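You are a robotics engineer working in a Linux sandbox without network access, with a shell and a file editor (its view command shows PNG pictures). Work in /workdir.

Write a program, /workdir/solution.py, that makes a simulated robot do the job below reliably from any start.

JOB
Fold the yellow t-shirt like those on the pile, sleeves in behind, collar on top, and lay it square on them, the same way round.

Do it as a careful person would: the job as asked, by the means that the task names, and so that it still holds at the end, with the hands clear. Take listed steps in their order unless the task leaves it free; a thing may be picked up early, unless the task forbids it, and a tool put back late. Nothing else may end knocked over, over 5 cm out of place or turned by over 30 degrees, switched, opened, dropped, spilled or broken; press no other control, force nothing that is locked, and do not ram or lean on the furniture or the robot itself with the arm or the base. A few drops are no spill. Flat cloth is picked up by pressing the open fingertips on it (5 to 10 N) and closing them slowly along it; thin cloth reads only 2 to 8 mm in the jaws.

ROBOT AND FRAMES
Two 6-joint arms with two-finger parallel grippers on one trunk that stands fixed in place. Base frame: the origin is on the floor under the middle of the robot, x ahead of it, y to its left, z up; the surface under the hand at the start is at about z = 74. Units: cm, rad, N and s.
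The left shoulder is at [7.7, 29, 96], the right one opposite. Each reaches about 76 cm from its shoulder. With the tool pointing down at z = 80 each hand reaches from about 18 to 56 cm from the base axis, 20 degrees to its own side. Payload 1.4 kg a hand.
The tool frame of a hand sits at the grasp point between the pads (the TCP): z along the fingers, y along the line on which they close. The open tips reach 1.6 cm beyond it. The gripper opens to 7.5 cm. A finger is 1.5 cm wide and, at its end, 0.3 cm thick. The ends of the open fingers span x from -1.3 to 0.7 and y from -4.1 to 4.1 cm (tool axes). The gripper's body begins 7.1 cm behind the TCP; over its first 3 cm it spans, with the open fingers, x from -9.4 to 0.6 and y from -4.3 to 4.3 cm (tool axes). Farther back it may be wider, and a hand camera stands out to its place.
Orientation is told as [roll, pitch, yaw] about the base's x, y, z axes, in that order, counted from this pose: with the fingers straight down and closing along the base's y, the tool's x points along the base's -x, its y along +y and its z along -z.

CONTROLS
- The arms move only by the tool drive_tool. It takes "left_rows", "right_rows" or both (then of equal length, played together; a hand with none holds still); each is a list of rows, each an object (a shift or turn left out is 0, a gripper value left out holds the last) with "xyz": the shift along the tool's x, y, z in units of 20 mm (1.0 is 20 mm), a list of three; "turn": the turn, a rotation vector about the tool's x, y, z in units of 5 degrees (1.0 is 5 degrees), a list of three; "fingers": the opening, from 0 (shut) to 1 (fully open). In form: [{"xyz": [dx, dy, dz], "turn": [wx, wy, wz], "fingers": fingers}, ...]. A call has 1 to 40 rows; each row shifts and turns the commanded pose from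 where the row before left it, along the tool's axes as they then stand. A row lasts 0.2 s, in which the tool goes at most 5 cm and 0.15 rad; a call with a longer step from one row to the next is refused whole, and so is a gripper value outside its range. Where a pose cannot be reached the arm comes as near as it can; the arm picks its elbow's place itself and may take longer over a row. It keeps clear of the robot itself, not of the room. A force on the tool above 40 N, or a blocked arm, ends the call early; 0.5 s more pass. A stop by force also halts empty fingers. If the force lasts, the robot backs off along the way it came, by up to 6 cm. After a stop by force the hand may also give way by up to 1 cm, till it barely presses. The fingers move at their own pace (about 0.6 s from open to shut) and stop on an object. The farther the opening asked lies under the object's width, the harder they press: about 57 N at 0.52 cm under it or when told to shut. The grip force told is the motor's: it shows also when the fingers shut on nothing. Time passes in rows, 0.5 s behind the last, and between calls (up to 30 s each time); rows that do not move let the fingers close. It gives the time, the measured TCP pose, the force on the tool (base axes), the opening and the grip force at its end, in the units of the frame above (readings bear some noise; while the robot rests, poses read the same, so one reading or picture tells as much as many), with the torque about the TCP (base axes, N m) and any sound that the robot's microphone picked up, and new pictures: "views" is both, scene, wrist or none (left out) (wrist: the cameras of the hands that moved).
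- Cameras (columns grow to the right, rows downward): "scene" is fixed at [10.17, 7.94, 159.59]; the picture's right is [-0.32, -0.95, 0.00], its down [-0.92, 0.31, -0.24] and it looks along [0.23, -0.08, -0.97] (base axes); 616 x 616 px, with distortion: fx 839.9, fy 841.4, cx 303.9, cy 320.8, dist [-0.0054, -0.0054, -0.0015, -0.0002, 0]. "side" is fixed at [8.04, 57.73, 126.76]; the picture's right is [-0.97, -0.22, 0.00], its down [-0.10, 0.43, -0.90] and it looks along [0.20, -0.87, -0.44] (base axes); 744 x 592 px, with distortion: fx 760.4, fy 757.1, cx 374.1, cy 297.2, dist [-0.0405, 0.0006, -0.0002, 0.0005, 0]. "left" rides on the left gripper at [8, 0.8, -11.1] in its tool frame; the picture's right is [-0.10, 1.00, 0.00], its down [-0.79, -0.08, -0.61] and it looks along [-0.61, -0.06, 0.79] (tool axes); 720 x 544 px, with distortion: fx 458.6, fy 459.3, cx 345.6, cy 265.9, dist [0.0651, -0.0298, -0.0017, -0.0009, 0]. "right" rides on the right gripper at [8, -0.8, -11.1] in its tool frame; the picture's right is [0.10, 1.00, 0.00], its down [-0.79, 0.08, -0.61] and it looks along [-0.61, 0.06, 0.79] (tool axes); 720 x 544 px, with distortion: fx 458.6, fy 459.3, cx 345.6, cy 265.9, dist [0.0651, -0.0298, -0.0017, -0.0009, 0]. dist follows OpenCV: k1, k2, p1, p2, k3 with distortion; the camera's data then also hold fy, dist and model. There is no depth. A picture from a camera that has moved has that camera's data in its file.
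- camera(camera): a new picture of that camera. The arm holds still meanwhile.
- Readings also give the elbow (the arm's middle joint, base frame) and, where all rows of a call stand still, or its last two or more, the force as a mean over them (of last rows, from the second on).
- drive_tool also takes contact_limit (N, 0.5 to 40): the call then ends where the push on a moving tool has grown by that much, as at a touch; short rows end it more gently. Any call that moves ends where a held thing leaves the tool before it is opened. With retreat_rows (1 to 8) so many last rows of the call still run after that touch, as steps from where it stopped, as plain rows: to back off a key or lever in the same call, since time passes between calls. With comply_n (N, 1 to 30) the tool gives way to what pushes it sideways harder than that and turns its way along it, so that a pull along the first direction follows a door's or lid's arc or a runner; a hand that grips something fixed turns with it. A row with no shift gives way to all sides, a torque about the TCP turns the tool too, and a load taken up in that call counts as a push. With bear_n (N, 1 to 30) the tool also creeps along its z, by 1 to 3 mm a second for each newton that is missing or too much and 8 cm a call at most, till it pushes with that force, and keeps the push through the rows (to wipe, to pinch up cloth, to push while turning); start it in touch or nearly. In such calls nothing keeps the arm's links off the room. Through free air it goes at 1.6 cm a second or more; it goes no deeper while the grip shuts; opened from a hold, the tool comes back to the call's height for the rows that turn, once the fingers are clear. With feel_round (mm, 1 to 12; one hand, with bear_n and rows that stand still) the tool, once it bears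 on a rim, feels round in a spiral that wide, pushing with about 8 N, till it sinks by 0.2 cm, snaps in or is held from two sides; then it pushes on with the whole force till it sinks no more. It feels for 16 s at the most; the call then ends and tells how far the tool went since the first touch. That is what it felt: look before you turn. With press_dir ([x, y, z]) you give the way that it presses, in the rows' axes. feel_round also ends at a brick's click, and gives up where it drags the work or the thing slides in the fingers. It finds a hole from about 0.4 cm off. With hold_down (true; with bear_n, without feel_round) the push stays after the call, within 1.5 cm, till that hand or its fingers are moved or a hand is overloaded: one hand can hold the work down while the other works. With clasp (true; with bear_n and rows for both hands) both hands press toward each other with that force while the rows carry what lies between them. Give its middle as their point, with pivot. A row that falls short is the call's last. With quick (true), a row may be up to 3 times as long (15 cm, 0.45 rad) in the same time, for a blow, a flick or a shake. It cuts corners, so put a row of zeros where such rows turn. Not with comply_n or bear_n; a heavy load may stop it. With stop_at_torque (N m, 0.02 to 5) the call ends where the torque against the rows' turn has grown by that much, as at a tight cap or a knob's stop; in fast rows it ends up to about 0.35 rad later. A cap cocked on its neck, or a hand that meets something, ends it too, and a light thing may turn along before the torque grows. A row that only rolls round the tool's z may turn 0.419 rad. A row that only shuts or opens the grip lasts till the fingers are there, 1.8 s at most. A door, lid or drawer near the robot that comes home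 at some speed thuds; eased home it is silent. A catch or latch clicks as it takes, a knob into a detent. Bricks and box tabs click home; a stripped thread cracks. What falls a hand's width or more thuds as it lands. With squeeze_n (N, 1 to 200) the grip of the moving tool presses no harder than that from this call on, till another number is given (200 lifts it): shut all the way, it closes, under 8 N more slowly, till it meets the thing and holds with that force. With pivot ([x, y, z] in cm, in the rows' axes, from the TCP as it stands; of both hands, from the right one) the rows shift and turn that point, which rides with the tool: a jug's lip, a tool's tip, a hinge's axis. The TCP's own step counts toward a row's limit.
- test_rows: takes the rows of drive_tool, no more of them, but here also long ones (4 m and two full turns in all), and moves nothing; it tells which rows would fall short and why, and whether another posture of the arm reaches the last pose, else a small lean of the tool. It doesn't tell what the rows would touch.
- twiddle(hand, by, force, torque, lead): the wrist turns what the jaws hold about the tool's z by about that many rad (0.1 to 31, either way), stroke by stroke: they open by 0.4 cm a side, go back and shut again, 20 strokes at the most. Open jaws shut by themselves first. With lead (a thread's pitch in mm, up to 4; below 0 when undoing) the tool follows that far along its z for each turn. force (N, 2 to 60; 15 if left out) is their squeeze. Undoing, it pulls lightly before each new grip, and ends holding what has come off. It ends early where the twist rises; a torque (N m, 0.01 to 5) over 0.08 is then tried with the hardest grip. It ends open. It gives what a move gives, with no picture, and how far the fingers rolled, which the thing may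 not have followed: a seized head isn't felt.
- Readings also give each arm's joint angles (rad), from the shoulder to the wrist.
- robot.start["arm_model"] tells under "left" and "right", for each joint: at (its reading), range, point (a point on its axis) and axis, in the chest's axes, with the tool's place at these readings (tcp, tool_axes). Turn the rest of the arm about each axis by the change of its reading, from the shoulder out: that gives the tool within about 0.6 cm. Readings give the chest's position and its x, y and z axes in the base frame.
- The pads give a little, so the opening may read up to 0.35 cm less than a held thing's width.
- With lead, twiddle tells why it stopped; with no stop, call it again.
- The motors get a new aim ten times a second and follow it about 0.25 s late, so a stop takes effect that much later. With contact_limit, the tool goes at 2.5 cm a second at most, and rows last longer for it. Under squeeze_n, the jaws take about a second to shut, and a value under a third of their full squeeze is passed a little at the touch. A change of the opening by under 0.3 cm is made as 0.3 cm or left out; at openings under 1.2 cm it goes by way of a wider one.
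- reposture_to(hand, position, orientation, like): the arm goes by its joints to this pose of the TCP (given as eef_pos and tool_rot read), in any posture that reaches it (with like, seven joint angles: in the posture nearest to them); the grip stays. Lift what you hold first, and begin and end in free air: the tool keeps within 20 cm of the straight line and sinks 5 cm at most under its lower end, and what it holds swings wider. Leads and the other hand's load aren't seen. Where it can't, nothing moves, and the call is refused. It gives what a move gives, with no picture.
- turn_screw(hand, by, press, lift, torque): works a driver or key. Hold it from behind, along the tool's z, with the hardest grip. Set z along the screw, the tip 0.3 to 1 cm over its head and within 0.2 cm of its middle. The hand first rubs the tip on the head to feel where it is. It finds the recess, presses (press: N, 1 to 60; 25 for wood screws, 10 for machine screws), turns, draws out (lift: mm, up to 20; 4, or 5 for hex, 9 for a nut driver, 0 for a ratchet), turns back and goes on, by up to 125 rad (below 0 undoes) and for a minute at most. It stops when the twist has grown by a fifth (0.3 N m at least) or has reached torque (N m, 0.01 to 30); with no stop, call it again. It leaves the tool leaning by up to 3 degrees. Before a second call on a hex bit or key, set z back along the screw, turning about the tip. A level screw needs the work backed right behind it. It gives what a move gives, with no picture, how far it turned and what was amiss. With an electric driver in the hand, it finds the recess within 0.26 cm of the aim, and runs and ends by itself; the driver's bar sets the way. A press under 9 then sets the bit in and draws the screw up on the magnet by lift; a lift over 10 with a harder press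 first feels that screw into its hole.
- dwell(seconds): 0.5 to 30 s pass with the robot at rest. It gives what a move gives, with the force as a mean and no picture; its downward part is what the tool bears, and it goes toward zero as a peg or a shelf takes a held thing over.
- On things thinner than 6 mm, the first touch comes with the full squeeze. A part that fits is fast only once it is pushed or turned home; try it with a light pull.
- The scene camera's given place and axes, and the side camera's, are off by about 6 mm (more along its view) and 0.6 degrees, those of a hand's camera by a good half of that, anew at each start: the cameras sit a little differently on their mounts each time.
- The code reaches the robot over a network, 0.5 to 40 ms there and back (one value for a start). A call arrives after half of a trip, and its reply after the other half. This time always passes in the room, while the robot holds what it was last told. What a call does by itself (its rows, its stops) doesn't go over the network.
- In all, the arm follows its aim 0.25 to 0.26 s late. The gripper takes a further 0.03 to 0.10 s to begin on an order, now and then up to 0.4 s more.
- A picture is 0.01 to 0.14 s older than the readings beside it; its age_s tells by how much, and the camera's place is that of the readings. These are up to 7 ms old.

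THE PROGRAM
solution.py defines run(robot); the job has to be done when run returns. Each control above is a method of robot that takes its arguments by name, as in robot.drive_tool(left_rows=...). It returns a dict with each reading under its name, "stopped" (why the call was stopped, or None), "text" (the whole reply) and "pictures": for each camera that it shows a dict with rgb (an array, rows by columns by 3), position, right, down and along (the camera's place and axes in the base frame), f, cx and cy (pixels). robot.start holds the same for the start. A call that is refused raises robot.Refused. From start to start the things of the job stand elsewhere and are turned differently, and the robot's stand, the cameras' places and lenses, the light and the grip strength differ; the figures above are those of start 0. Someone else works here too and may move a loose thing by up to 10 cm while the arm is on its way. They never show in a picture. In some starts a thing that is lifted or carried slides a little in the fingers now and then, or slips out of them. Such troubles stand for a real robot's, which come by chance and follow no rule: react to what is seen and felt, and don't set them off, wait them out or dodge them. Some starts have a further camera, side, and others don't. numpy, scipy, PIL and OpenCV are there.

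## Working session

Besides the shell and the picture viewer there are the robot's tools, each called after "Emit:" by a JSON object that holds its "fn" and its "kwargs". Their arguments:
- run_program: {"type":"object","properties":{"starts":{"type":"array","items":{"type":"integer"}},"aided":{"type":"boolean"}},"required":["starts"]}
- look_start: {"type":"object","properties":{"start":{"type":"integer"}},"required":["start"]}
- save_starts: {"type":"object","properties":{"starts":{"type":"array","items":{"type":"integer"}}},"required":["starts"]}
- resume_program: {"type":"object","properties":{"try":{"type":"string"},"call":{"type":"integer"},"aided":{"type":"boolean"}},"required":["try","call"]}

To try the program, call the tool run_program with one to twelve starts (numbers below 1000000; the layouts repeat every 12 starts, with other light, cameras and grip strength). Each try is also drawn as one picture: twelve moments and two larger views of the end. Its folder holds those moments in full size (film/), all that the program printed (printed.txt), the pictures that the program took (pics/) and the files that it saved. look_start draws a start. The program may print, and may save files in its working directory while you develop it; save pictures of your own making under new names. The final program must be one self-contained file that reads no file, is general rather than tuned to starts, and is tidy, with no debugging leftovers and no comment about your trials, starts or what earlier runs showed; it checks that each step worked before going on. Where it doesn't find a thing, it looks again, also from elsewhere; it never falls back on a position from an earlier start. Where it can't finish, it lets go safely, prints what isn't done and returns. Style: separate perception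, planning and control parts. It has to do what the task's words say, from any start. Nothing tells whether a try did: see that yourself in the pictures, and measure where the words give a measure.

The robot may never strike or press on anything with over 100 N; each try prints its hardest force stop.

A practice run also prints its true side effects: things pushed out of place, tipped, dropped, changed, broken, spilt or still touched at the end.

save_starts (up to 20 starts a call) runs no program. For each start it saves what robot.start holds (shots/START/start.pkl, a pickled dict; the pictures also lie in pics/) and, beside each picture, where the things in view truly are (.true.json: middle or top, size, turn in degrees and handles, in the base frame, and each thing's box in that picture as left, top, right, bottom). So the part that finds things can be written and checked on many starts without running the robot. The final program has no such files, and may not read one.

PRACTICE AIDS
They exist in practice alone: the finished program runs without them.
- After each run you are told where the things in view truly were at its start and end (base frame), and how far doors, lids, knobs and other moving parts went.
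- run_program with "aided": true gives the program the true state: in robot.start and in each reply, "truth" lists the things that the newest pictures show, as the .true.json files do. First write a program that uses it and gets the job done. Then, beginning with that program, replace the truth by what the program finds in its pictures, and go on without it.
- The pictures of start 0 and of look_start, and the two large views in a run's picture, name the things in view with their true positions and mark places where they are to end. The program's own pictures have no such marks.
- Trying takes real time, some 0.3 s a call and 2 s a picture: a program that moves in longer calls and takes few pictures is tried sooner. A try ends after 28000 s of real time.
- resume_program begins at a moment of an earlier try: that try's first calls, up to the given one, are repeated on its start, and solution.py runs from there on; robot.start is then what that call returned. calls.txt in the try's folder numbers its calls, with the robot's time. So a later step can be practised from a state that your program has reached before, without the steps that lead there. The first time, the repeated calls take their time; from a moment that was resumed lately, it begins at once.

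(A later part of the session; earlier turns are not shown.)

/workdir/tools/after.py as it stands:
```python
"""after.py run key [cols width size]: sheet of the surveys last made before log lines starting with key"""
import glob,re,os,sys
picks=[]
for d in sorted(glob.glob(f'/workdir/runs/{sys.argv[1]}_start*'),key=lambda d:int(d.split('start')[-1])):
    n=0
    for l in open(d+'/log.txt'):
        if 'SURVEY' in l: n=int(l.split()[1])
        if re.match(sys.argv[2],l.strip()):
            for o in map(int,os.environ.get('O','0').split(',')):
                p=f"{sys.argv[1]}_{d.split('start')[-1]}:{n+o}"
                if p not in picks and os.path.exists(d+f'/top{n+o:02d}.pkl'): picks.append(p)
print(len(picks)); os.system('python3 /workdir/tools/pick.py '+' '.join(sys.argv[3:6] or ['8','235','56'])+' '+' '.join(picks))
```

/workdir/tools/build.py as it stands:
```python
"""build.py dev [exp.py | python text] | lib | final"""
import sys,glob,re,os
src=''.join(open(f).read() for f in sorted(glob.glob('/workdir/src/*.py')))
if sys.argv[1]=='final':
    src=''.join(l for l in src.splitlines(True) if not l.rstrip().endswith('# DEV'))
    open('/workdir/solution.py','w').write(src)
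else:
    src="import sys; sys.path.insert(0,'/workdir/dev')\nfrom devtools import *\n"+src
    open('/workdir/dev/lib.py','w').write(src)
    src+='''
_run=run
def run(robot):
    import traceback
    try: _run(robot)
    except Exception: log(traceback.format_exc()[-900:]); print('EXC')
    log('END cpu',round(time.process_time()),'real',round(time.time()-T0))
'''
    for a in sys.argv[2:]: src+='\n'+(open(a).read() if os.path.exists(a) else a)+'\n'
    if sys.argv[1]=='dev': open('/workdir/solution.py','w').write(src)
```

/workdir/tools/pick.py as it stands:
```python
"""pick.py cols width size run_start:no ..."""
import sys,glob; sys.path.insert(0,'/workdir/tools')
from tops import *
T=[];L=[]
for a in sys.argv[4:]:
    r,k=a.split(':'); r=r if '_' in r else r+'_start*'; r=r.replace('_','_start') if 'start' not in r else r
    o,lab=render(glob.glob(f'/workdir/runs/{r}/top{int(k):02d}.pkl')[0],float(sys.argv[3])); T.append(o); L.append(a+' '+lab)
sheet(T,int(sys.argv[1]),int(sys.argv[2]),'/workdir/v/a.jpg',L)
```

View /workdir/v/b.jpg

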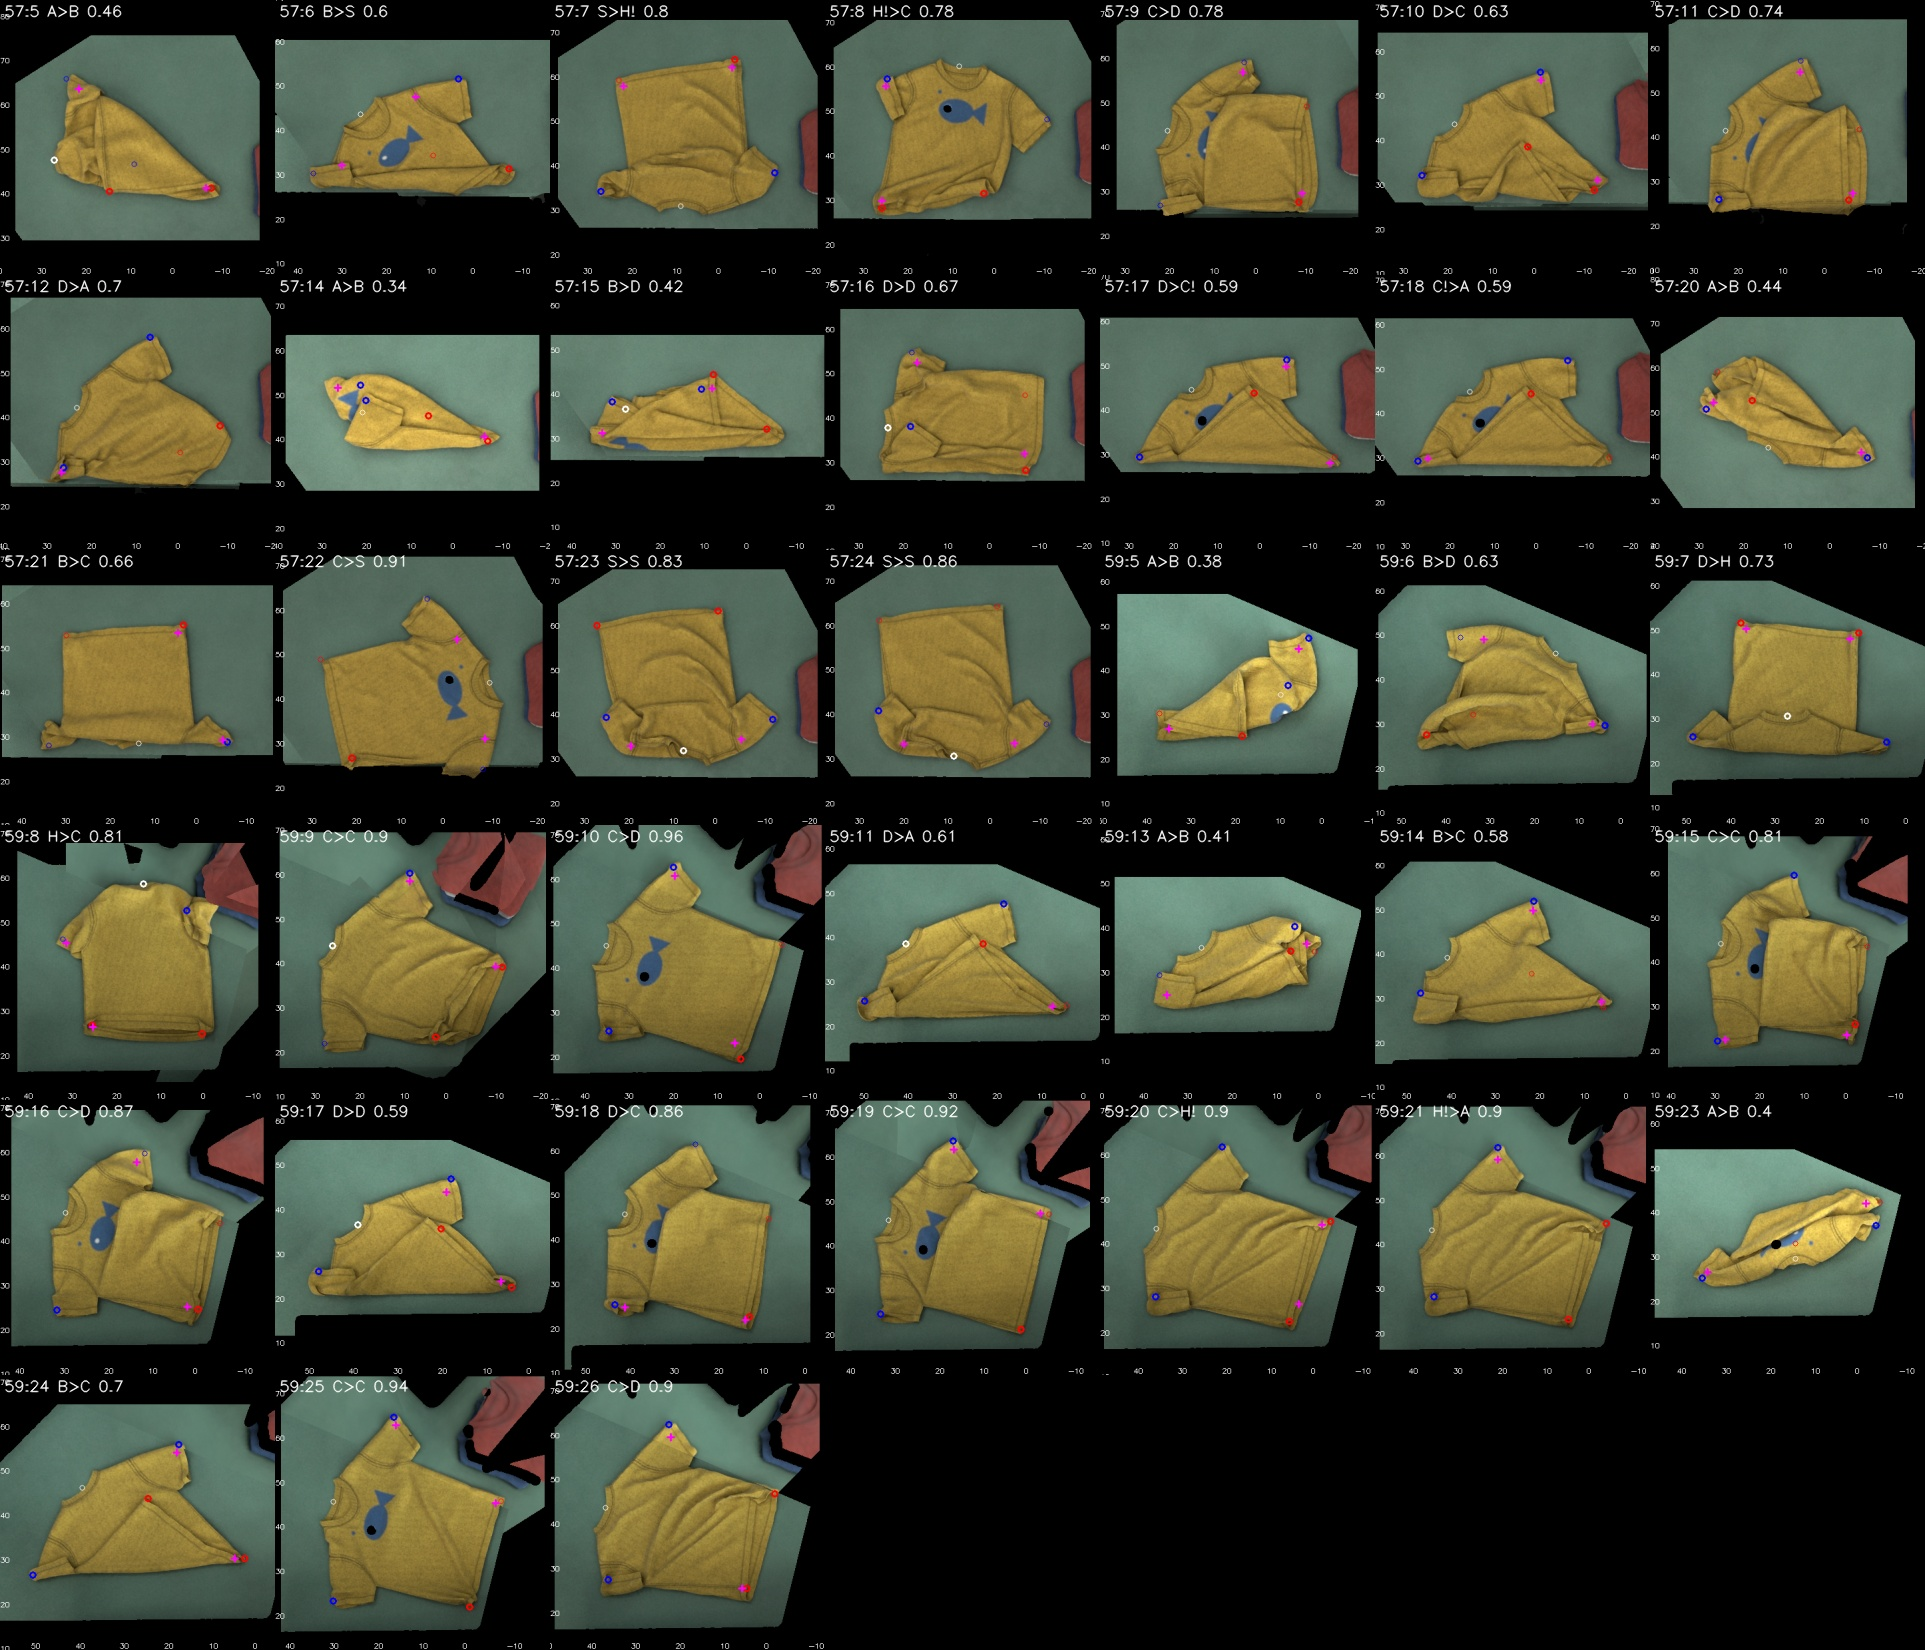

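```bash
cd /workdir; grep -E 'LAY|TROUBLE|SHORTER|RELANE|option|APEX|ENDS|AGAIN|FLAT|SURVEY|GAP' runs/105_start59/log.txt | cut -c1-110 | sed 's/cpu.*//' | tr '\n' ';' | sed 's/  */ /g; s/; SURVEY/\nS/g'
```

```text
 SURVEY 1 area 274 t 4.3 
S 2 area 292 t 80.8 
S 3 area 271 t 86.9 ; LAY tip (25.5,36.0,290)
S 4 area 316 t 115.0 ; LAY tip (25.5,36.0,290)
S 5 area 451 t 143.7 ; ENDS 34.4 0.1; LAY ends (28.5,27.0,5) 9.3; GAP 34.4 45.1; SHORTER 1.0
S 6 area 767 t 191.0 ; option shoulders 62.5 139 1.01; option side 81.5 75 0.95; option side 90.4 -105 0.95; APEX 31.1 0.2; LAY apex (24.0,24.0,0) 7.7; GAP 31.1 38.3
S 7 area 896 t 236.0 ; option hem 0.7 -6 0.94; option side 112.1 -115 1.04; option side 1.6 -75 0.96; option side 11.6 105 0.96; option side 76.5 65 1.04; LAY hem (25.5,13.5,0) 1.0; GAP 23.6 29.6
S 8 area 1013 t 288.5 ; option hem 50.2 -179 0.99; option side 43.3 108 0.77; option side 2.0 -72 0.77; LAY side (25.5,16.5,355) 16.6; GAP 19.9 29.3
S 9 area 1109 t 355.7 ; option shoulders 8.1 -115 1.0; option side 34.6 135 1.06; option side 1.5 -45 1.06; LAY side (25.5,18.0,350) 9.9; GAP 27.3 33.3; RELANE (24.0,16.5,355)
S 10 area 1177 t 400.9 ; option shoulders 52.4 70 1.02; option hem 16.4 70 1.01; option side 70.6 141 1.07; option side 1.9 -39 1.07; APEX 40.0 2.1; LAY apex (24.0,24.0,0) 9.4; GAP 40.0 47.0; SHORTER 1.0
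S 11 area 740 t 451.2 ; option shoulders 87.4 -137 1.02; option side 25.9 120 0.94; option side 1.8 -60 0.94; LAY tip (25.5,36.0,290)
S 12 area 596 t 482.1 ; LAY tip (25.5,36.0,290)
S 13 area 492 t 509.4 ; ENDS 33.7 0.1; LAY ends (28.5,27.0,5) 9.3; GAP 33.7 44.3
S 14 area 697 t 554.7 ; option side 34.0 127 1.0; option side 0.6 -53 1.0; LAY side (25.5,18.0,350) 9.9; GAP 25.7 33.3; RELANE (24.0,16.5,355)
S 15 area 984 t 603.0 ; option shoulders 34.1 72 1.02; option side 69.7 -178 1.06; option side 2.1 2 1.06; LAY side (25.5,18.0,350) 9.9; GAP 27.3 33.5; RELANE (24.0,16.5,355)
S 16 area 1072 t 653.1 ; option shoulders 39.1 68 1.03; option hem 11.8 85 0.99; option side 30.1 176 1.08; option side 45.4 138 0.61; option side 3.2 -42 0.61; option side 1.3 -4 1.08; APEX 34.5 1.6; LAY apex (24.0,24.0,0) 8.0; GAP 34.5 42.8; RELANE (24.0,24.0,0)
S 17 area 725 t 700.5 ; option shoulders 99.0 -139 1.09; option side 25.7 121 0.98; option side 1.5 -59 0.98; APEX 23.6 1.1; LAY apex (27.0,33.0,345) 10.1; GAP 23.6 35.0; RELANE (24.0,24.0,0)
S 18 area 1062 t 753.5 ; option side 88.2 174 1.06; option side 3.3 -6 1.06; LAY side (25.5,18.0,350) 9.9; GAP 27.3 33.4; RELANE (24.0,16.5,355)
S 19 area 1126 t 808.9 ; option shoulders 45.6 70 1.02; option hem 11.4 77 1.03; option side 30.5 174 1.12; option side 75.4 144 0.94; option side 2.7 -36 0.94; option side 2.3 -6 1.12; LAY side (25.5,16.5,355) 16.6; GAP 24.3 33.1; RELANE (25.5,18.0,355)
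S 20 area 1112 t 857.5 ; option shoulders 31.3 -110 1.02; option hem 2.4 -106 0.74; option side 65.0 144 1.05; option side 1.6 -36 1.05; LAY hem (25.5,13.5,0) 1.0; TROUBLE a move ended early: stopped in row 10 (right hand): the force on the tool passed its limit at 41 N (
S 21 area 1100 t 896.4 ; option shoulders 28.8 -109 1.02; option hem 7.3 -104 0.68; option side 69.9 143 1.05; option side 1.4 -37 1.05; LAY tip (25.5,36.0,290)
S 22 area 473 t 925.2 ; LAY tip (25.5,36.0,290)
S 23 area 463 t 953.5 ; ENDS 38.9 0.1; LAY ends (28.5,27.0,5) 9.3; GAP 38.9 47.0; SHORTER 1.0
S 24 area 841 t 1002.0 ; option shoulders 98.0 -136 1.03; option side 33.9 119 1.06; option side 1.1 -61 1.06; LAY side (25.5,18.0,350) 9.9; SHORTER 1.0; GAP 27.2 33.3; RELANE (24.0,16.5,355)
S 25 area 1138 t 1055.3 ; option shoulders 45.4 74 1.01; option hem 8.5 73 0.91; option side 37.5 180 1.06; option side 78.3 142 1.1; option side 3.0 -38 1.1; option side 0.8 0 1.06; LAY side (25.5,16.5,355) 16.6; GAP 28.5 33.0; RELANE (25.5,18.0,355)
S 26 area 1111 t 1100.9 ; option shoulders 30.4 -107 1.01; option hem 6.8 -101 0.71; option side 76.6 147 1.02; option side 2.0 -33 1.02; APEX 37.7 1.5; LAY apex (24.0,24.0,0) 8.5; GAP 37.7 45.9; RELANE (24.0,21.0,5);
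```

```bash
cd /workdir; awk '/SURVEY 22 /,/SURVEY 23 /' runs/105_start57/log.txt | cut -c1-180 | grep -v option; awk '/SURVEY 23 /,/SURVEY 24 /' runs/105_start57/log.txt | cut -c1-180| grep -v option | tail -14; echo; awk '/SURVEY 20 /,/SURVEY 21 /' runs/105_start59/log.txt | cut -c1-260| grep -v option; grep -B14 -m1 'passed its limit' runs/105_start51/log.txt | cut -c1-260;  cat dev/lanes.py
```

```text
  SURVEY 22 area 1105 t 980.9 cpu 109 real 3050
  SEEN ('(39.4,6.8,283) folds[(252, 15.0)] misfit 0.43', 1) (38.4,6.8,287) 0.2 1
  LAY shoulders (33.0,7.5,0) 3.9
  pinch {'left': (array([53.5, -2.6]), 50.0, array([  4., -42.])), 'right': (array([31.1, -8.8]), -10.0, array([17., -7.]))} 2.35
t=987.4 (7s) l:[54.7 -3.5 78.8] e[-0.1 0.3 -0. ] 1.9d F[-3. 1. 1.] w3.45 r:[31.2 -9.9 78.6] e[ 0.4 0.5 -0.2] 1.8d F[-2. -2. -0.] w3.51  
t=988.1 (1s) l:[54.7 -3.7 78.8] e[-0.1 0.1 -0. ] 1.0d F[-4. 2. 0.] w3.45 r:[ 31. -10.2 78.5] e[ 0.2 0.2 -0.2] 1.0d F[-2. -2. 1.] w3.51  
  close left [0.  1.6] 0.33
  close right [0.3 0.1] 0.69
t=989.6 (3s) l:[55.3 -1.4 76.5] e[0. 0.3 0. ] 1.1d F[-1. 1. 1.] w3.45  
t=993.5 (12s) l:[55.1 -2.5 74.2] e[ 1.6 -0.7 -0.1] 4.1d F[4. 1. 6.] w0.18  
t=994.7 (5s) r:[ 29.6 -10.6 76.7] e[-0.1 -0. -0.1] 0.7d F[-0. -1. 2.] w3.51  
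t=999.9 (22s) r:[30.2 -9.5 74.2] e[-0.2 -0.6 -0. ] 1.2d F[-2. -3. 11.] w0.21  
  HELD [0.18, 0.21] 23.2
  violation 0.71
t=1006.8 (27s) l:[ 68.4 19.1 109.9] e[ 0.2 -0.1 -0.7] 1.2d F[-4. 1. -3.] w0.15 r:[ 67.5 -4.5 109.7] e[-0.4 -0.2 -0.5] 2.0d F[-5. -2. -2.] w0.21  
t=1007.5 (3s) l:[ 68.5 19.8 109.8] e[ 0.2 0.1 -0.7] 0.5d F[-3. -1. -2.] w0.15 r:[ 67.9 -5.1 109.9] e[ 0. -0.2 -0.3] 0.8d F[4. 2. 1.] w0.21  
t=1008.3 (2s) l:[ 68.5 20.4 109.8] e[ 0.2 0. -0.7] 0.6d F[ 2. -0. 2.] w0.15 r:[ 67.8 -5.6 109.7] e[-0.1 -0.1 -0.6] 1.1d F[6. 3. 1.] w0.21  
t=1009.0 (2s) l:[ 68.6 20.8 109.8] e[ 0.3 -0.2 -0.6] 0.7d F[ 2. -0. 1.] w0.15 r:[ 67.8 -6.1 109.7] e[-0.1 0. -0.6] 1.0d F[5. 3. 1.] w0.21  
t=1009.7 (2s) l:[ 68.5 21.3 109. ] e[ 0.2 -0.3 -1.4] 1.1d F[ 6. -2. 1.] w0.15 r:[ 67.7 -6.4 109.6] e[-0.1 0.3 -0.6] 1.1d F[5. 3. 1.] w0.21  
t=1010.4 (2s) l:[ 68.5 21.7 109.2] e[ 0.1 -0.2 -0.7] 1.4d F[-1. -2. -2.] w0.15 r:[ 67.7 -6.9 109.7] e[-0.1 0.4 -0.5] 1.1d F[6. 4. 1.] w0.21  
t=1011.2 (2s) l:[ 68.5 22.1 109.2] e[ 0. -0.4 -0.6] 2.0d F[ 5. -3. 2.] w0.15 r:[ 67.6 -7.2 109.9] e[-0.1 0.7 -0.4] 1.4d F[5. 4. 2.] w0.21  
  GAP 23.2 30.5
  RELANE (33.0,7.5,0)
t=1017.1 (25s) l:[32.9 21.8 75.1] e[-0.1 -0.3 -0.1] 2.0d F[ 0. -2. 1.] w0.15 r:[33.3 -6.4 75.3] e[0.3 0.6 0.1] 1.9d F[0. 1. 1.] w0.21  
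t=1018.5 (6s) l:[33.1 22.3 75.1] e[ 0.1 0.1 -0.1] 0.9d F[-2. 0. 1.] w2.46 r:[33.6 -6.7 75.3] e[0.5 0.3 0.1] 1.5d F[ 0. -0. 1.] w2.49  
t=1020.9 (6s) l:[30.7 24.8 81.2] e[ 0.1 0.1 -0.4] 0.9d F[ 0. -0. -2.] w2.46 r:[31.2 -9.5 81.6] e[ 0.5 0.1 -0. ] 1.0d F[ 0. 0. -2.] w2.49  
STEP check_flat t 1020.9 call 652
t=1025.1 (4s) l:[28.1 44.4 99.5] e[ 0.1 0.4 -0.5] 0.7d F[-2. -1. -1.] w7.5 r:[ 28.3 -44.1 99.8] e[ 0.3 -0.1 -0.2] 1.4d F[-2. 1. -2.] w7.5  
  T [[60.2, 27.3, 75.1], [63.5, 0.0, 74.4], [39.0, -12.3, 75.2], [39.5, 25.2, 76.5]] [31.9, 7.8, 75.9] 0.83 77.8
  SURVEY 23 area 1007 t 1025.1 cpu 114 real 3182
t=1048.5 (19s) l:[ 67.8 20.5 109.7] e[-0.2 0.3 -0.6] 1.7d F[-3. 0. -1.] w0.21 r:[ 67.8 -5.4 109.7] e[-0.2 -0.3 -0.6] 2.0d F[-5. -2. -1.] w0.21  
t=1049.2 (3s) l:[ 68.1 21.1 109.9] e[ 0.  0.3 -0.3] 0.9d F[ 1. -0. 1.] w0.21 r:[ 68.  -5.7 109.6] e[-0.  0. -0.7] 1.0d F[6. 4. 1.] w0.21  
t=1050.1 (3s) l:[ 68.1 21.5 110. ] e[ 0.  0.1 -0.3] 0.9d F[-3. -1. -1.] w0.21 r:[ 68.  -6.2 109.8] e[-0.1 0.2 -0.6] 0.7d F[5. 4. 1.] w0.21  
t=1050.8 (2s) l:[ 68.2 21.8 110.3] e[ 0.1 -0.2 0. ] 0.7d F[-4. -3. -2.] w0.21 r:[ 68.  -6.6 109.9] e[-0.  0.4 -0.5] 0.8d F[5. 4. 2.] w0.21  
t=1051.7 (3s) l:[ 68.1 22.2 110.4] e[ 0.1 -0.5 0.2] 1.3d F[ 0. -2. 1.] w0.24 r:[ 67.9 -7. 110. ] e[-0.1 0.6 -0.4] 1.3d F[3. 4. 1.] w0.21  
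  GAP 25.0 30.2
  RELANE (33.0,7.5,0)
t=1057.6 (26s) l:[33. 21.6 75.6] e[ 0. -0.3 0.4] 1.7d F[-0. -1. 1.] w0.21 r:[33.6 -6.9 75.3] e[0.6 0. 0.1] 0.8d F[0. 1. 1.] w0.21  
t=1058.6 (4s) l:[33.3 21.8 75.5] e[ 0.3 -0.2 0.3] 0.9d F[0. 0. 1.] w2.52 r:[33.7 -7. 75.3] e[ 0.7 -0.  0.1] 1.0d F[-0. 1. 0.] w2.52  
t=1060.9 (6s) l:[31.2 24.4 81.8] e[ 0.6 -0.1 0.2] 1.0d F[-0. -1. -1.] w2.52 r:[31.4 -9.3 81.1] e[ 0.5 0.2 -0.4] 1.4d F[ 1. -1. -2.] w2.52  
STEP check_flat t 1060.9 call 675
t=1065.2 (4s) l:[ 28.5 44.1 100. ] e[0.5 0.1 0. ] 1.2d F[-2. -1. -1.] w7.5 r:[ 28.6 -44.5 99.9] e[ 0.5 -0.5 -0.1] 1.8d F[-2. 1. -1.] w7.47  
  T [[61.4, 25.7, 74.2], [64.4, -0.9, 74.2], [37.9, -12.0, 74.1], [40.9, 25.8, 76.1]] [30.8, 8.8, 74.6] 0.86 77.2
  SURVEY 24 area 1040 t 1065.2 cpu 118 real 3304

  SURVEY 20 area 1112 t 857.5 cpu 110 real 2868
  SEEN ('(38.0,19.4,73) folds[(99, 14.6)] misfit 0.50', -1) (37.1,19.7,71) 0.24 -1
  LAY hem (25.5,13.5,0) 1.0
  pinch {'left': (array([44.3, -1.3]), 20.0, array([-12., -13.])), 'right': (array([26.5,  3.9]), 20.0, array([19., 44.]))} 2.39
  violation 0.64
t=866.8 (9s) l:[45.6 -2.7 79.5] e[0.4 0.1 0.6] 1.8d F[-4. 3. -0.] w3.5 r:[27.8 3. 78.8] e[ 0.  0.3 -0. ] 1.8d F[-1. -2. 2.] w3.5  
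t=867.5 (1s) l:[45.6 -2.8 79.4] e[ 0.4 -0.  0.5] 1.6d F[-4. 3. 0.] w3.5 r:[27.6 2.8 78.6] e[-0.2 0.1 -0.2] 0.5d F[-1. -2. 0.] w3.5  
  close left [0.3 0.3] 0.44
  close right [ 0.9 -0.4] 0.31
t=869.0 (3s) l:[45.5 -2.1 76.7] e[0.2 0.1 0.7] 0.8d F[-1. 0. 2.] w3.5  
t=872.7 (11s) l:[44.9 -1.6 74.5] e[ 0.8 -0.5 -0. ] 2.4d F[ 4. -2. 9.] w0.2  
t=873.8 (3s) r:[27.5 1.7 76.2] e[-0.3 -0.3 -0.5] 1.1d F[-0. 0. 2.] w3.5  
t=878.0 (13s) r:[25.9 2.5 74.6] e[-0.1 -0.1 0. ] 1.0d F[-0. -0. 1.] w0.0  
  weak right 0.0
t=878.9 (3s) r:[26.  2.7 74.7] e[-0.  0.1 0.1] 0.7d F[ 0. -0. 0.] w2.52  
t=879.8 (3s) r:[26.1 2.9 77.2] e[0.1 0.3 0.1] 0.8d F[ 0. -0. -2.] w2.52  
t=880.9 (4s) r:[27.4 2. 76.5] e[-0. -0.1 0.1] 0.8d F[-2. -1. 2.] w4.39  
t=883.4 (7s) r:[27.1 2. 74.4] e[0. 0. 0.] 0.0d F[-4. -8. 12.] w4.39 stopped in row 10 (right hand): the force on the tool passed its limit at 41 N ( 
  TROUBLE a move ended early: stopped in row 10 (right hand): the force on the tool passed its limit at 41 N (the readings are from after the stop); the commanded pose is now the measured one
t=884.3 (3s) l:[45.1 -1.8 74.7] e[ 0.6 -0.4 0.1] 2.0d F[-3. 2. 1.] w2.48 r:[27.1 2. 74.5] e[-0. -0. 0.] 0.1d F[-4. -7. 11.] w4.39  
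t=886.4 (6s) l:[45. -1.4 80.4] e[ 0.4 0. -0.6] 1.7d F[ 0. -1. -1.] w2.48 r:[27.3 2. 80.7] e[ 0.1 0. -0.2] 0.6d F[ 1. 1. -2.] w4.39  
STEP spread t 886.4 call 550
t=892.5 (5s) l:[27.8 44.3 99.2] e[-0.1 0.2 -0.7] 1.4d F[-2. -1. -1.] w7.48 r:[ 28.1 -44.1 100.1] e[ 0.1 -0.1 0.1] 0.8d F[-2. -0. -2.] w7.51  
t=895.7 (4s) l:[45. 22.5 96.5] e[-0.7 -0.1 -0.1] 0.9d F[-4. -1. -2.] w7.48  
t=896.4 (0s) l:[45.3 22.4 96.5] e[-0.4 -0.2 -0.1] 1.1d F[-2. -0. -1.] w7.48  
  fill [57.2 20.3] [-0.3  0.4] 0.76
  T [[44.8, -3.3, 74.9], [23.2, 5.3, 74.9], [28.3, 35.6, 75.6], [62.0, 21.2, 74.6]] [43.4, 36.0, 74.2] 0.9 76.4
  SURVEY 21 area 1100 t 896.4 cpu 115 real 2943
  SEEN None (32.3,11.5,30) 0.38 1
  option shoulders 0.9 29 0.99
  LAY shoulders (28.5,6.0,0) 3.0
  pinch {'left': (array([37.6, 27.7]), 10.0, array([0., 0.])), 'right': (array([48.5,  7.9]), -10.0, array([ 7., 41.]))} 0.91
t=676.6 (8s) l:[38.9 29.3 79.1] e[0.3 0.1 0.3] 1.1d F[-2. -0. 0.] w3.51 r:[50.9 7.3 79. ] e[ 0.5 -0.4 0.2] 2.0d F[-4. -3. -0.] w3.48  
t=677.3 (1s) l:[39. 29.3 79. ] e[0.4 0.1 0.2] 0.8d F[-1. -0. 1.] w3.51 r:[50.7 7.6 79.2] e[ 0.4 -0.2 0.3] 1.2d F[-6. -2. 0.] w3.48  
  close left [0.1 0.6] 0.48
  close right [0.8 1.3] 0.29
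t=678.8 (3s) l:[38.2 28.8 76.7] e[0.5 0. 0.4] 0.6d F[-1. 0. 1.] w3.51  
t=683.4 (12s) l:[38. 27.6 74. ] e[ 0.9 0.4 -0. ] 1.3d F[ 3. 1. 11.] w0.0  
  weak left 0.0
t=684.3 (4s) l:[38.4 28.6 74.1] e[1.3 1.4 0.1] 4.4d F[1. 6. 7.] w2.46  
t=685.2 (4s) l:[37.9 27.3 75.9] e[ 0.6 0.1 -0.4] 1.0d F[ 1. 0. -1.] w2.49  
t=686.1 (1s) l:[37.9 28.5 76.6] e[ 0.5 -0.1 -0.3] 0.9d F[ 2. -0. -2.] w4.41  
t=691.9 (15s) l:[37.5 27.1 74. ] e[0. 0. 0.] 0.0d F[2. 0. 2.] w0.0 stopped in row 26 (left hand): the force on the tool passed its limit at 40 N (t 
import sys,glob,pickle; sys.path[:0]=['/workdir','/workdir/dev']
import lib as S, fake, devtools, numpy as np, os
os.makedirs('/tmp/fake_start0',exist_ok=True); os.chdir('/tmp/fake_start0')
for n in range(24,36):
    job=S.Job(fake.Fake(n)); s=pickle.load(open(sorted(glob.glob(f'/workdir/runs/081_start{n}/state0*.pkl'))[1],'rb'))
    job.room.seen=s['seen']; job.room.pile=devtools._unpack(s['pile'],vars(S)); job.room.update(); o=f'{n}:'
    for h in [S.SHOULDER_HANG]+S.OTHER_HANGS:
        l,c=job.sites.lane(h.lay(),S.HANDS,h.width+4*(h.name=='side')); o+=f' |{devtools.show(l)} {c:.0f} c{job.sites.parts[0]:.0f} s{job.sites.parts[1]:.0f}'
    print(o)
```

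```bash
cd /workdir; O=0 python3 tools/after.py 105 'FLAT' 7 270 56; grep -h -E 'FLAT' runs/105_start*/log.txt | wc -l
```

```text
27
27
```

View /workdir/v/a.jpg

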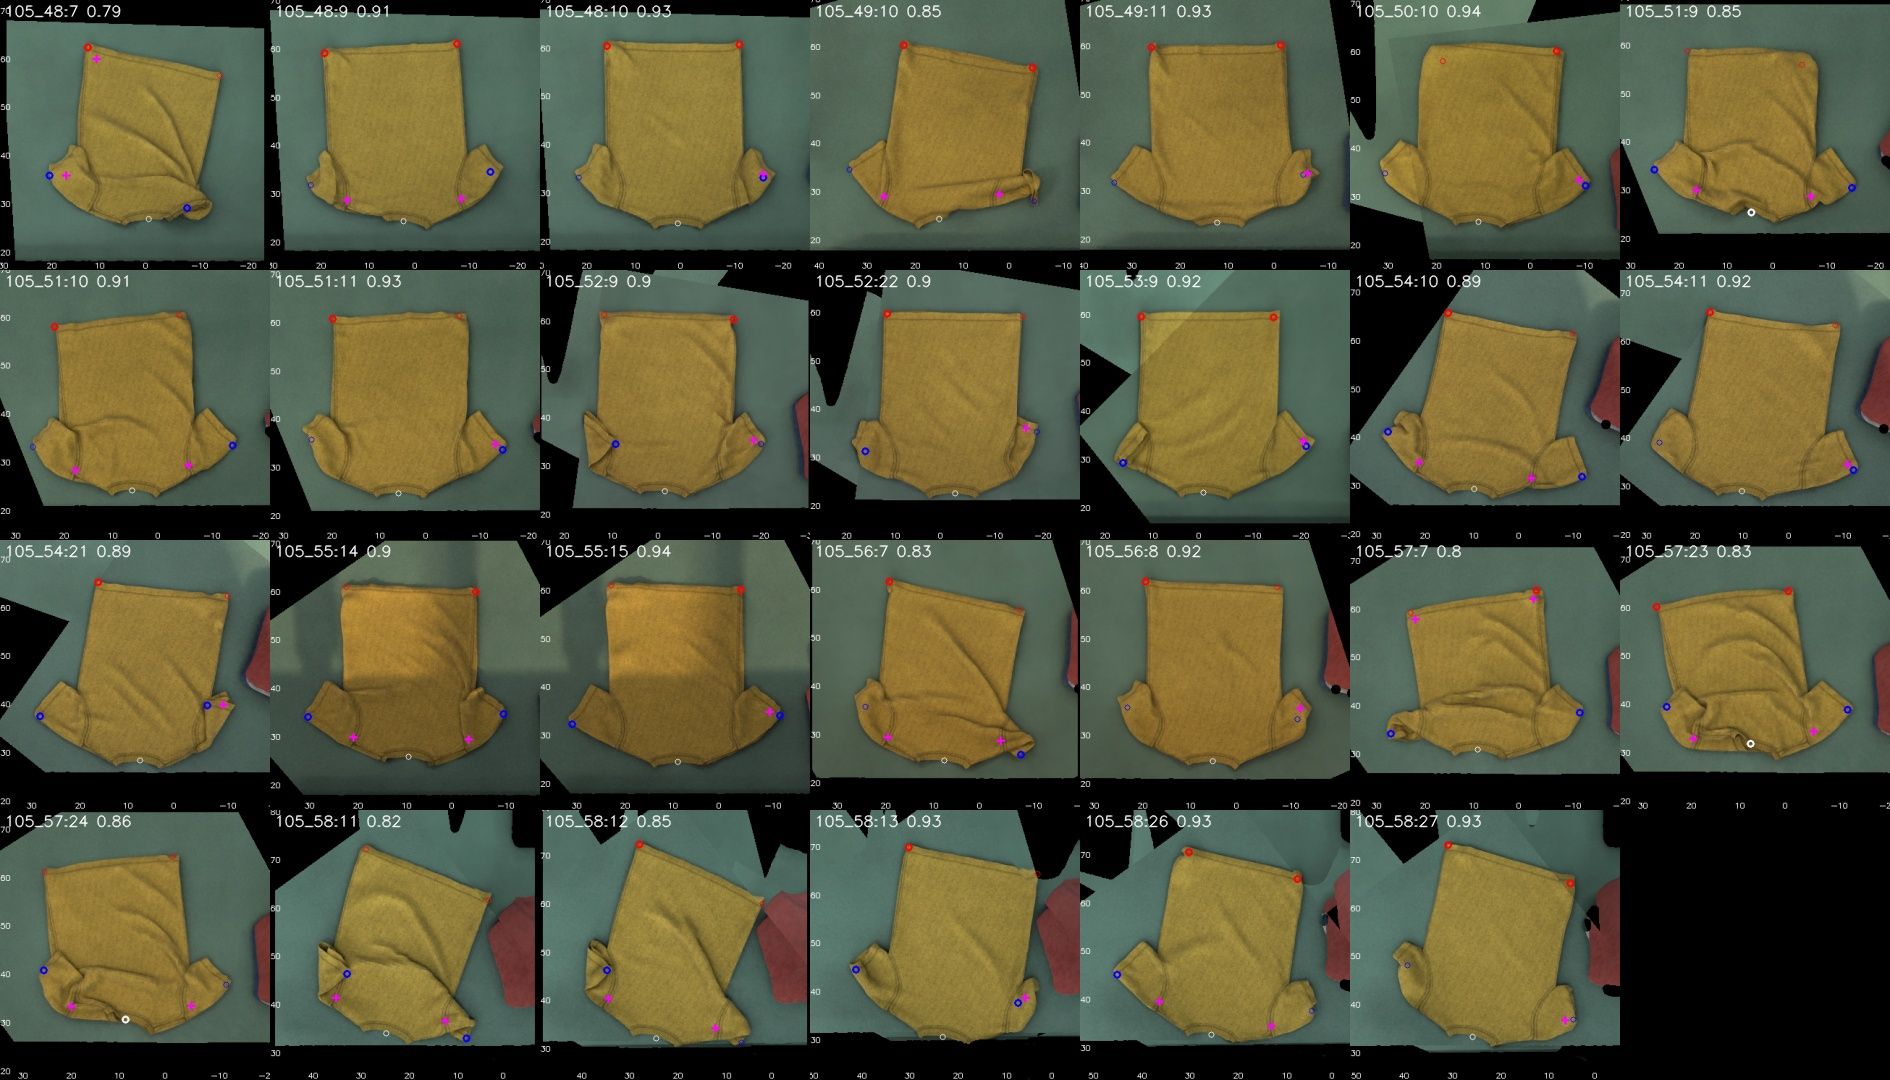

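```bash
cd /workdir; cat dev/fake.py | head -60; python3 tools/build.py lib; sed -i 's/range(24,36)/range(48,60)/; s/081_start/105_start/' dev/lanes.py; python3 dev/lanes.py; for s in 48 49 50 51 52 53 54 55 56 57 58 59; do grep -E 'GAP|FLAT|LAY' runs/105_start$s/log.txt | awk -v s=$s '/LAY/{l=$2" "$3} /GAP/{g=$2" "$3} /FLAT/{print s,l,"gap",g,$2,$5}'; done
```

```text
"""A stand-in robot that only follows rows, to catch errors before a run."""
import sys,os,pickle,json,glob,numpy as np,time
from scipy.spatial.transform import Rotation as R
FD=np.diag([-1.,1,-1])
class Fake:
    class Refused(Exception): pass
    def __init__(s,n):
        s.start=pickle.load(open(f'/workdir/shots/{n}/start.pkl','rb')); s.r={k:v for k,v in s.start.items() if k not in('pictures','arm_model')}
        d=json.load(open(f'/workdir/shots/{n}/pics/000_scene.true.json')); s.start['truth']=s.r['truth']=d if isinstance(d,list) else d['things']; s.r['stopped']=None
        s.p0={h:s.pose(h) for h in('left','right')}
        from cam import Cam; import cv2
        s.world=None
        for k in ('side','left','right','scene'):
            im=Cam(s.start['pictures'][k]).ortho(74,0,100,-70,70,0.1); hsv=cv2.cvtColor(im,cv2.COLOR_RGB2HSV); ok=(hsv[...,1]>45)&(hsv[...,2]>30)
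            if s.world is None: s.world=im*0+np.uint8([75,100,85]); s.world[850:]=50; s.world[:150]=150
            s.world[ok]=im[ok]
    def pose(s,h): return np.array(s.r[h+'_eef_pos']),R.from_euler('xyz',s.r[h+'_tool_rot']).as_matrix()@FD
    def drive_tool(s,**k):
        s.r['stopped']=None
        for h in('left','right'):
            p,a=s.pose(h)
            for row in k.get(h+'_rows',[]):
                assert np.linalg.norm(row['xyz'])*2<=5*(3 if k.get('quick') else 1) and np.linalg.norm(row['turn'])*0.0873<=0.15*(3 if k.get('quick') else 1),row
                p=p+a@np.array(row['xyz'])*2; a=a@R.from_rotvec(np.radians(5)*np.array(row['turn'])).as_matrix()
                if 'fingers' in row: s.r[h+'_gripper_width']=max(0.3,7.5*row['fingers'])
                if 'contact_limit' in k and ((p+1.6*a[:,2])[2]<74.1 or len(k)>2 and np.linalg.norm(p-s.pose('left' if h=='right' else 'right')[0])>25): s.r['stopped']='as much as was asked'; break
            if 'bear_n' in k and h+'_rows' in k: p[2]=74.2-1.6*a[2,2]
            s.r[h+'_eef_pos']=p.tolist(); s.r[h+'_tool_rot']=R.from_matrix(a@FD).as_euler('xyz').tolist()
        s.r['time_s']=round(s.r['time_s']+0.5+0.2*max(len(k.get(h+'_rows',[])) for h in('left','right')),1)
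        return dict(s.r)
    def test_rows(s,**k): return {'text':'every row is in reach'}
    def camera(s,camera):
        from cam import Cam; import cv2
        pic=dict(s.start['pictures'][camera])
        if camera in s.p0:
            (p0,a0),(p,a)=s.p0[camera],s.pose(camera); T=a@a0.T
            pic['position']=p+T@(pic['position']-p0)
            for k in('right','down','along'): pic[k]=T@pic[k]
        c=Cam(pic); h,w=c.rgb.shape[:2]; uv=np.stack(np.meshgrid(np.arange(w),np.arange(h)),-1).astype(float); P=c.onplane(uv,74)
        pic['rgb']=cv2.remap(s.world,((70-P[...,1])/.1).astype(np.float32),((100-P[...,0])/.1).astype(np.float32),cv2.INTER_LINEAR)
        return {'pictures':{camera:pic},'truth':s.r['truth']}
if __name__=='__main__':
    sys.path[:0]=['/workdir','/workdir/dev']; n=int(sys.argv[1]); d=f'/tmp/fake_start{n}'; os.system(f'rm -rf {d}; mkdir {d}'); os.chdir(d)
    import solution; t=time.time(); solution.run(Fake(n)); print('done',time.time()-t)
48: |(28.5,1.5,0) 3 c0 s2 |(25.5,-1.5,0) 1 c0 s0 |(25.5,1.5,0) 12 c0 s21 |(25.5,3.0,0) 7 c0 s6 |(27.0,-6.0,10) 11 c0 s18 |(25.5,9.0,355) 6 c0 s4
49: |(28.5,12.0,0) 4 c0 s3 |(25.5,12.0,0) 1 c0 s0 |(25.5,12.0,355) 12 c0 s18 |(25.5,6.0,5) 8 c0 s5 |(25.5,9.0,0) 12 c0 s21 |(25.5,9.0,355) 7 c1 s4
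50: |(28.5,9.0,0) 3 c0 s2 |(25.5,7.5,0) 1 c0 s0 |(25.5,12.0,355) 12 c0 s18 |(25.5,6.0,5) 7 c0 s5 |(25.5,6.0,0) 12 c0 s21 |(25.5,9.0,355) 6 c0 s4
51: |(28.5,6.0,0) 3 c0 s2 |(25.5,3.0,0) 1 c0 s0 |(25.5,3.0,0) 12 c0 s21 |(25.5,3.0,0) 7 c0 s6 |(27.0,0.0,5) 12 c0 s20 |(25.5,9.0,355) 6 c0 s4
52: |(28.5,-1.5,0) 3 c0 s2 |(25.5,1.5,0) 1 c0 s0 |(25.5,1.5,0) 12 c0 s21 |(25.5,3.0,0) 7 c0 s6 |(27.0,-7.5,10) 11 c0 s18 |(25.5,9.0,355) 6 c0 s4
53: |(28.5,1.5,0) 3 c0 s2 |(25.5,-1.5,0) 1 c0 s0 |(25.5,1.5,0) 12 c0 s21 |(25.5,3.0,0) 7 c0 s6 |(27.0,-12.0,10) 11 c0 s17 |(25.5,9.0,355) 6 c0 s4
54: |(33.0,9.0,355) 4 c0 s3 |(30.0,12.0,0) 1 c0 s0 |(25.5,12.0,355) 15 c3 s18 |(28.5,12.0,355) 10 c0 s11 |(28.5,12.0,355) 13 c0 s25 |(25.5,13.5,355) 13 c4 s6
55: |(28.5,9.0,0) 3 c0 s2 |(25.5,9.0,0) 1 c0 s0 |(25.5,12.0,355) 12 c0 s18 |(25.5,6.0,5) 8 c0 s5 |(25.5,6.0,0) 12 c0 s21 |(25.5,9.0,355) 6 c0 s4
56: |(28.5,6.0,0) 3 c0 s2 |(25.5,9.0,0) 1 c0 s0 |(25.5,12.0,355) 12 c0 s18 |(25.5,6.0,5) 7 c0 s5 |(25.5,9.0,0) 12 c0 s21 |(25.5,9.0,355) 6 c0 s4
57: |(33.0,7.5,0) 4 c0 s3 |(30.0,9.0,0) 1 c0 s0 |(25.5,12.0,355) 15 c3 s18 |(27.0,4.5,0) 9 c1 s7 |(28.5,10.5,355) 12 c0 s22 |(25.5,9.0,355) 10 c4 s4
58: |(37.5,24.0,345) 10 c2 s7 |(34.5,28.5,350) 5 c2 s2 |(28.5,27.0,345) 41 c13 s12 |(30.0,27.0,345) 26 c10 s15 |(28.5,28.5,345) 43 c17 s86 |(30.0,28.5,340) 43 c17 s5
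59: |(28.5,19.5,0) 5 c0 s4 |(25.5,13.5,0) 1 c0 s0 |(25.5,21.0,350) 16 c1 s16 |(27.0,22.5,350) 11 c0 s13 |(25.5,18.0,355) 16 c1 s35 |(25.5,19.5,350) 10 c0 s5
48 shoulders (28.5,1.5,0) gap 23.5 29.6 (42.2,2.7,167) 1.15
48 shoulders (28.5,1.5,0) gap 23.4 27.6 (42.0,4.4,184) 0.57
48 shoulders (28.5,1.5,0) gap 23.8 28.8 (42.0,2.1,181) 0.25
49 shoulders (28.5,12.0,0) gap 23.0 30.5 (40.2,12.6,168) 1.10
49 shoulders (28.5,12.0,0) gap 23.8 29.8 (41.3,12.2,180) 0.27
50 shoulders (28.5,9.0,0) gap 23.5 30.8 (42.5,9.6,176) 0.42
51 shoulders (28.5,6.0,0) gap 22.7 30.8 (40.9,4.7,181) 1.26
51 shoulders (28.5,6.0,0) gap 23.7 29.8 (41.4,6.4,186) 0.58
51 shoulders (28.5,6.0,0) gap 23.3 28.3 (42.7,5.8,181) 0.28
52 shoulders (28.5,-1.5,0) gap 23.1 28.9 (42.7,-0.9,178) 0.29
52 shoulders (28.5,-1.5,0) gap 23.1 26.6 (40.9,-1.4,179) 0.20
53 shoulders (28.5,1.5,0) gap 23.0 29.2 (41.4,-1.3,179) 0.25
54 shoulders (33.0,9.0,355) gap 23.4 28.1 (45.4,6.4,168) 0.74
54 shoulders (33.0,9.0,355) gap 23.6 28.6 (45.9,6.9,171) 0.52
54 shoulders (33.0,9.0,355) gap 22.9 28.7 (45.4,5.9,173) 0.47
55 shoulders (28.5,9.0,0) gap 23.4 28.2 (42.4,9.5,180) 0.60
55 shoulders (28.5,9.0,0) gap 23.8 29.9 (42.2,9.9,179) 0.30
56 shoulders (28.5,6.0,0) gap 23.9 30.1 (40.9,8.5,169) 0.92
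56 shoulders (28.5,6.0,0) gap 23.4 28.2 (42.4,5.6,178) 0.23
57 shoulders (33.0,7.5,0) gap 22.7 29.9 (44.2,7.4,189) 1.51
57 shoulders (33.0,7.5,0) gap 23.2 30.5 (44.9,10.2,190) 1.31
57 shoulders (33.0,7.5,0) gap 25.0 30.2 (45.2,9.6,188) 1.09
58 shoulders (37.5,24.0,345) gap 23.0 26.6 (50.8,23.0,159) 0.91
58 shoulders (37.5,24.0,345) gap 23.2 28.0 (49.9,22.4,156) 0.69
58 shoulders (37.5,24.0,345) gap 23.1 28.3 (48.8,20.4,170) 0.27
58 shoulders (36.0,25.5,345) gap 23.1 27.8 (50.4,23.1,168) 0.53
58 shoulders (36.0,25.5,345) gap 23.7 29.4 (51.4,22.3,166) 0.33
```

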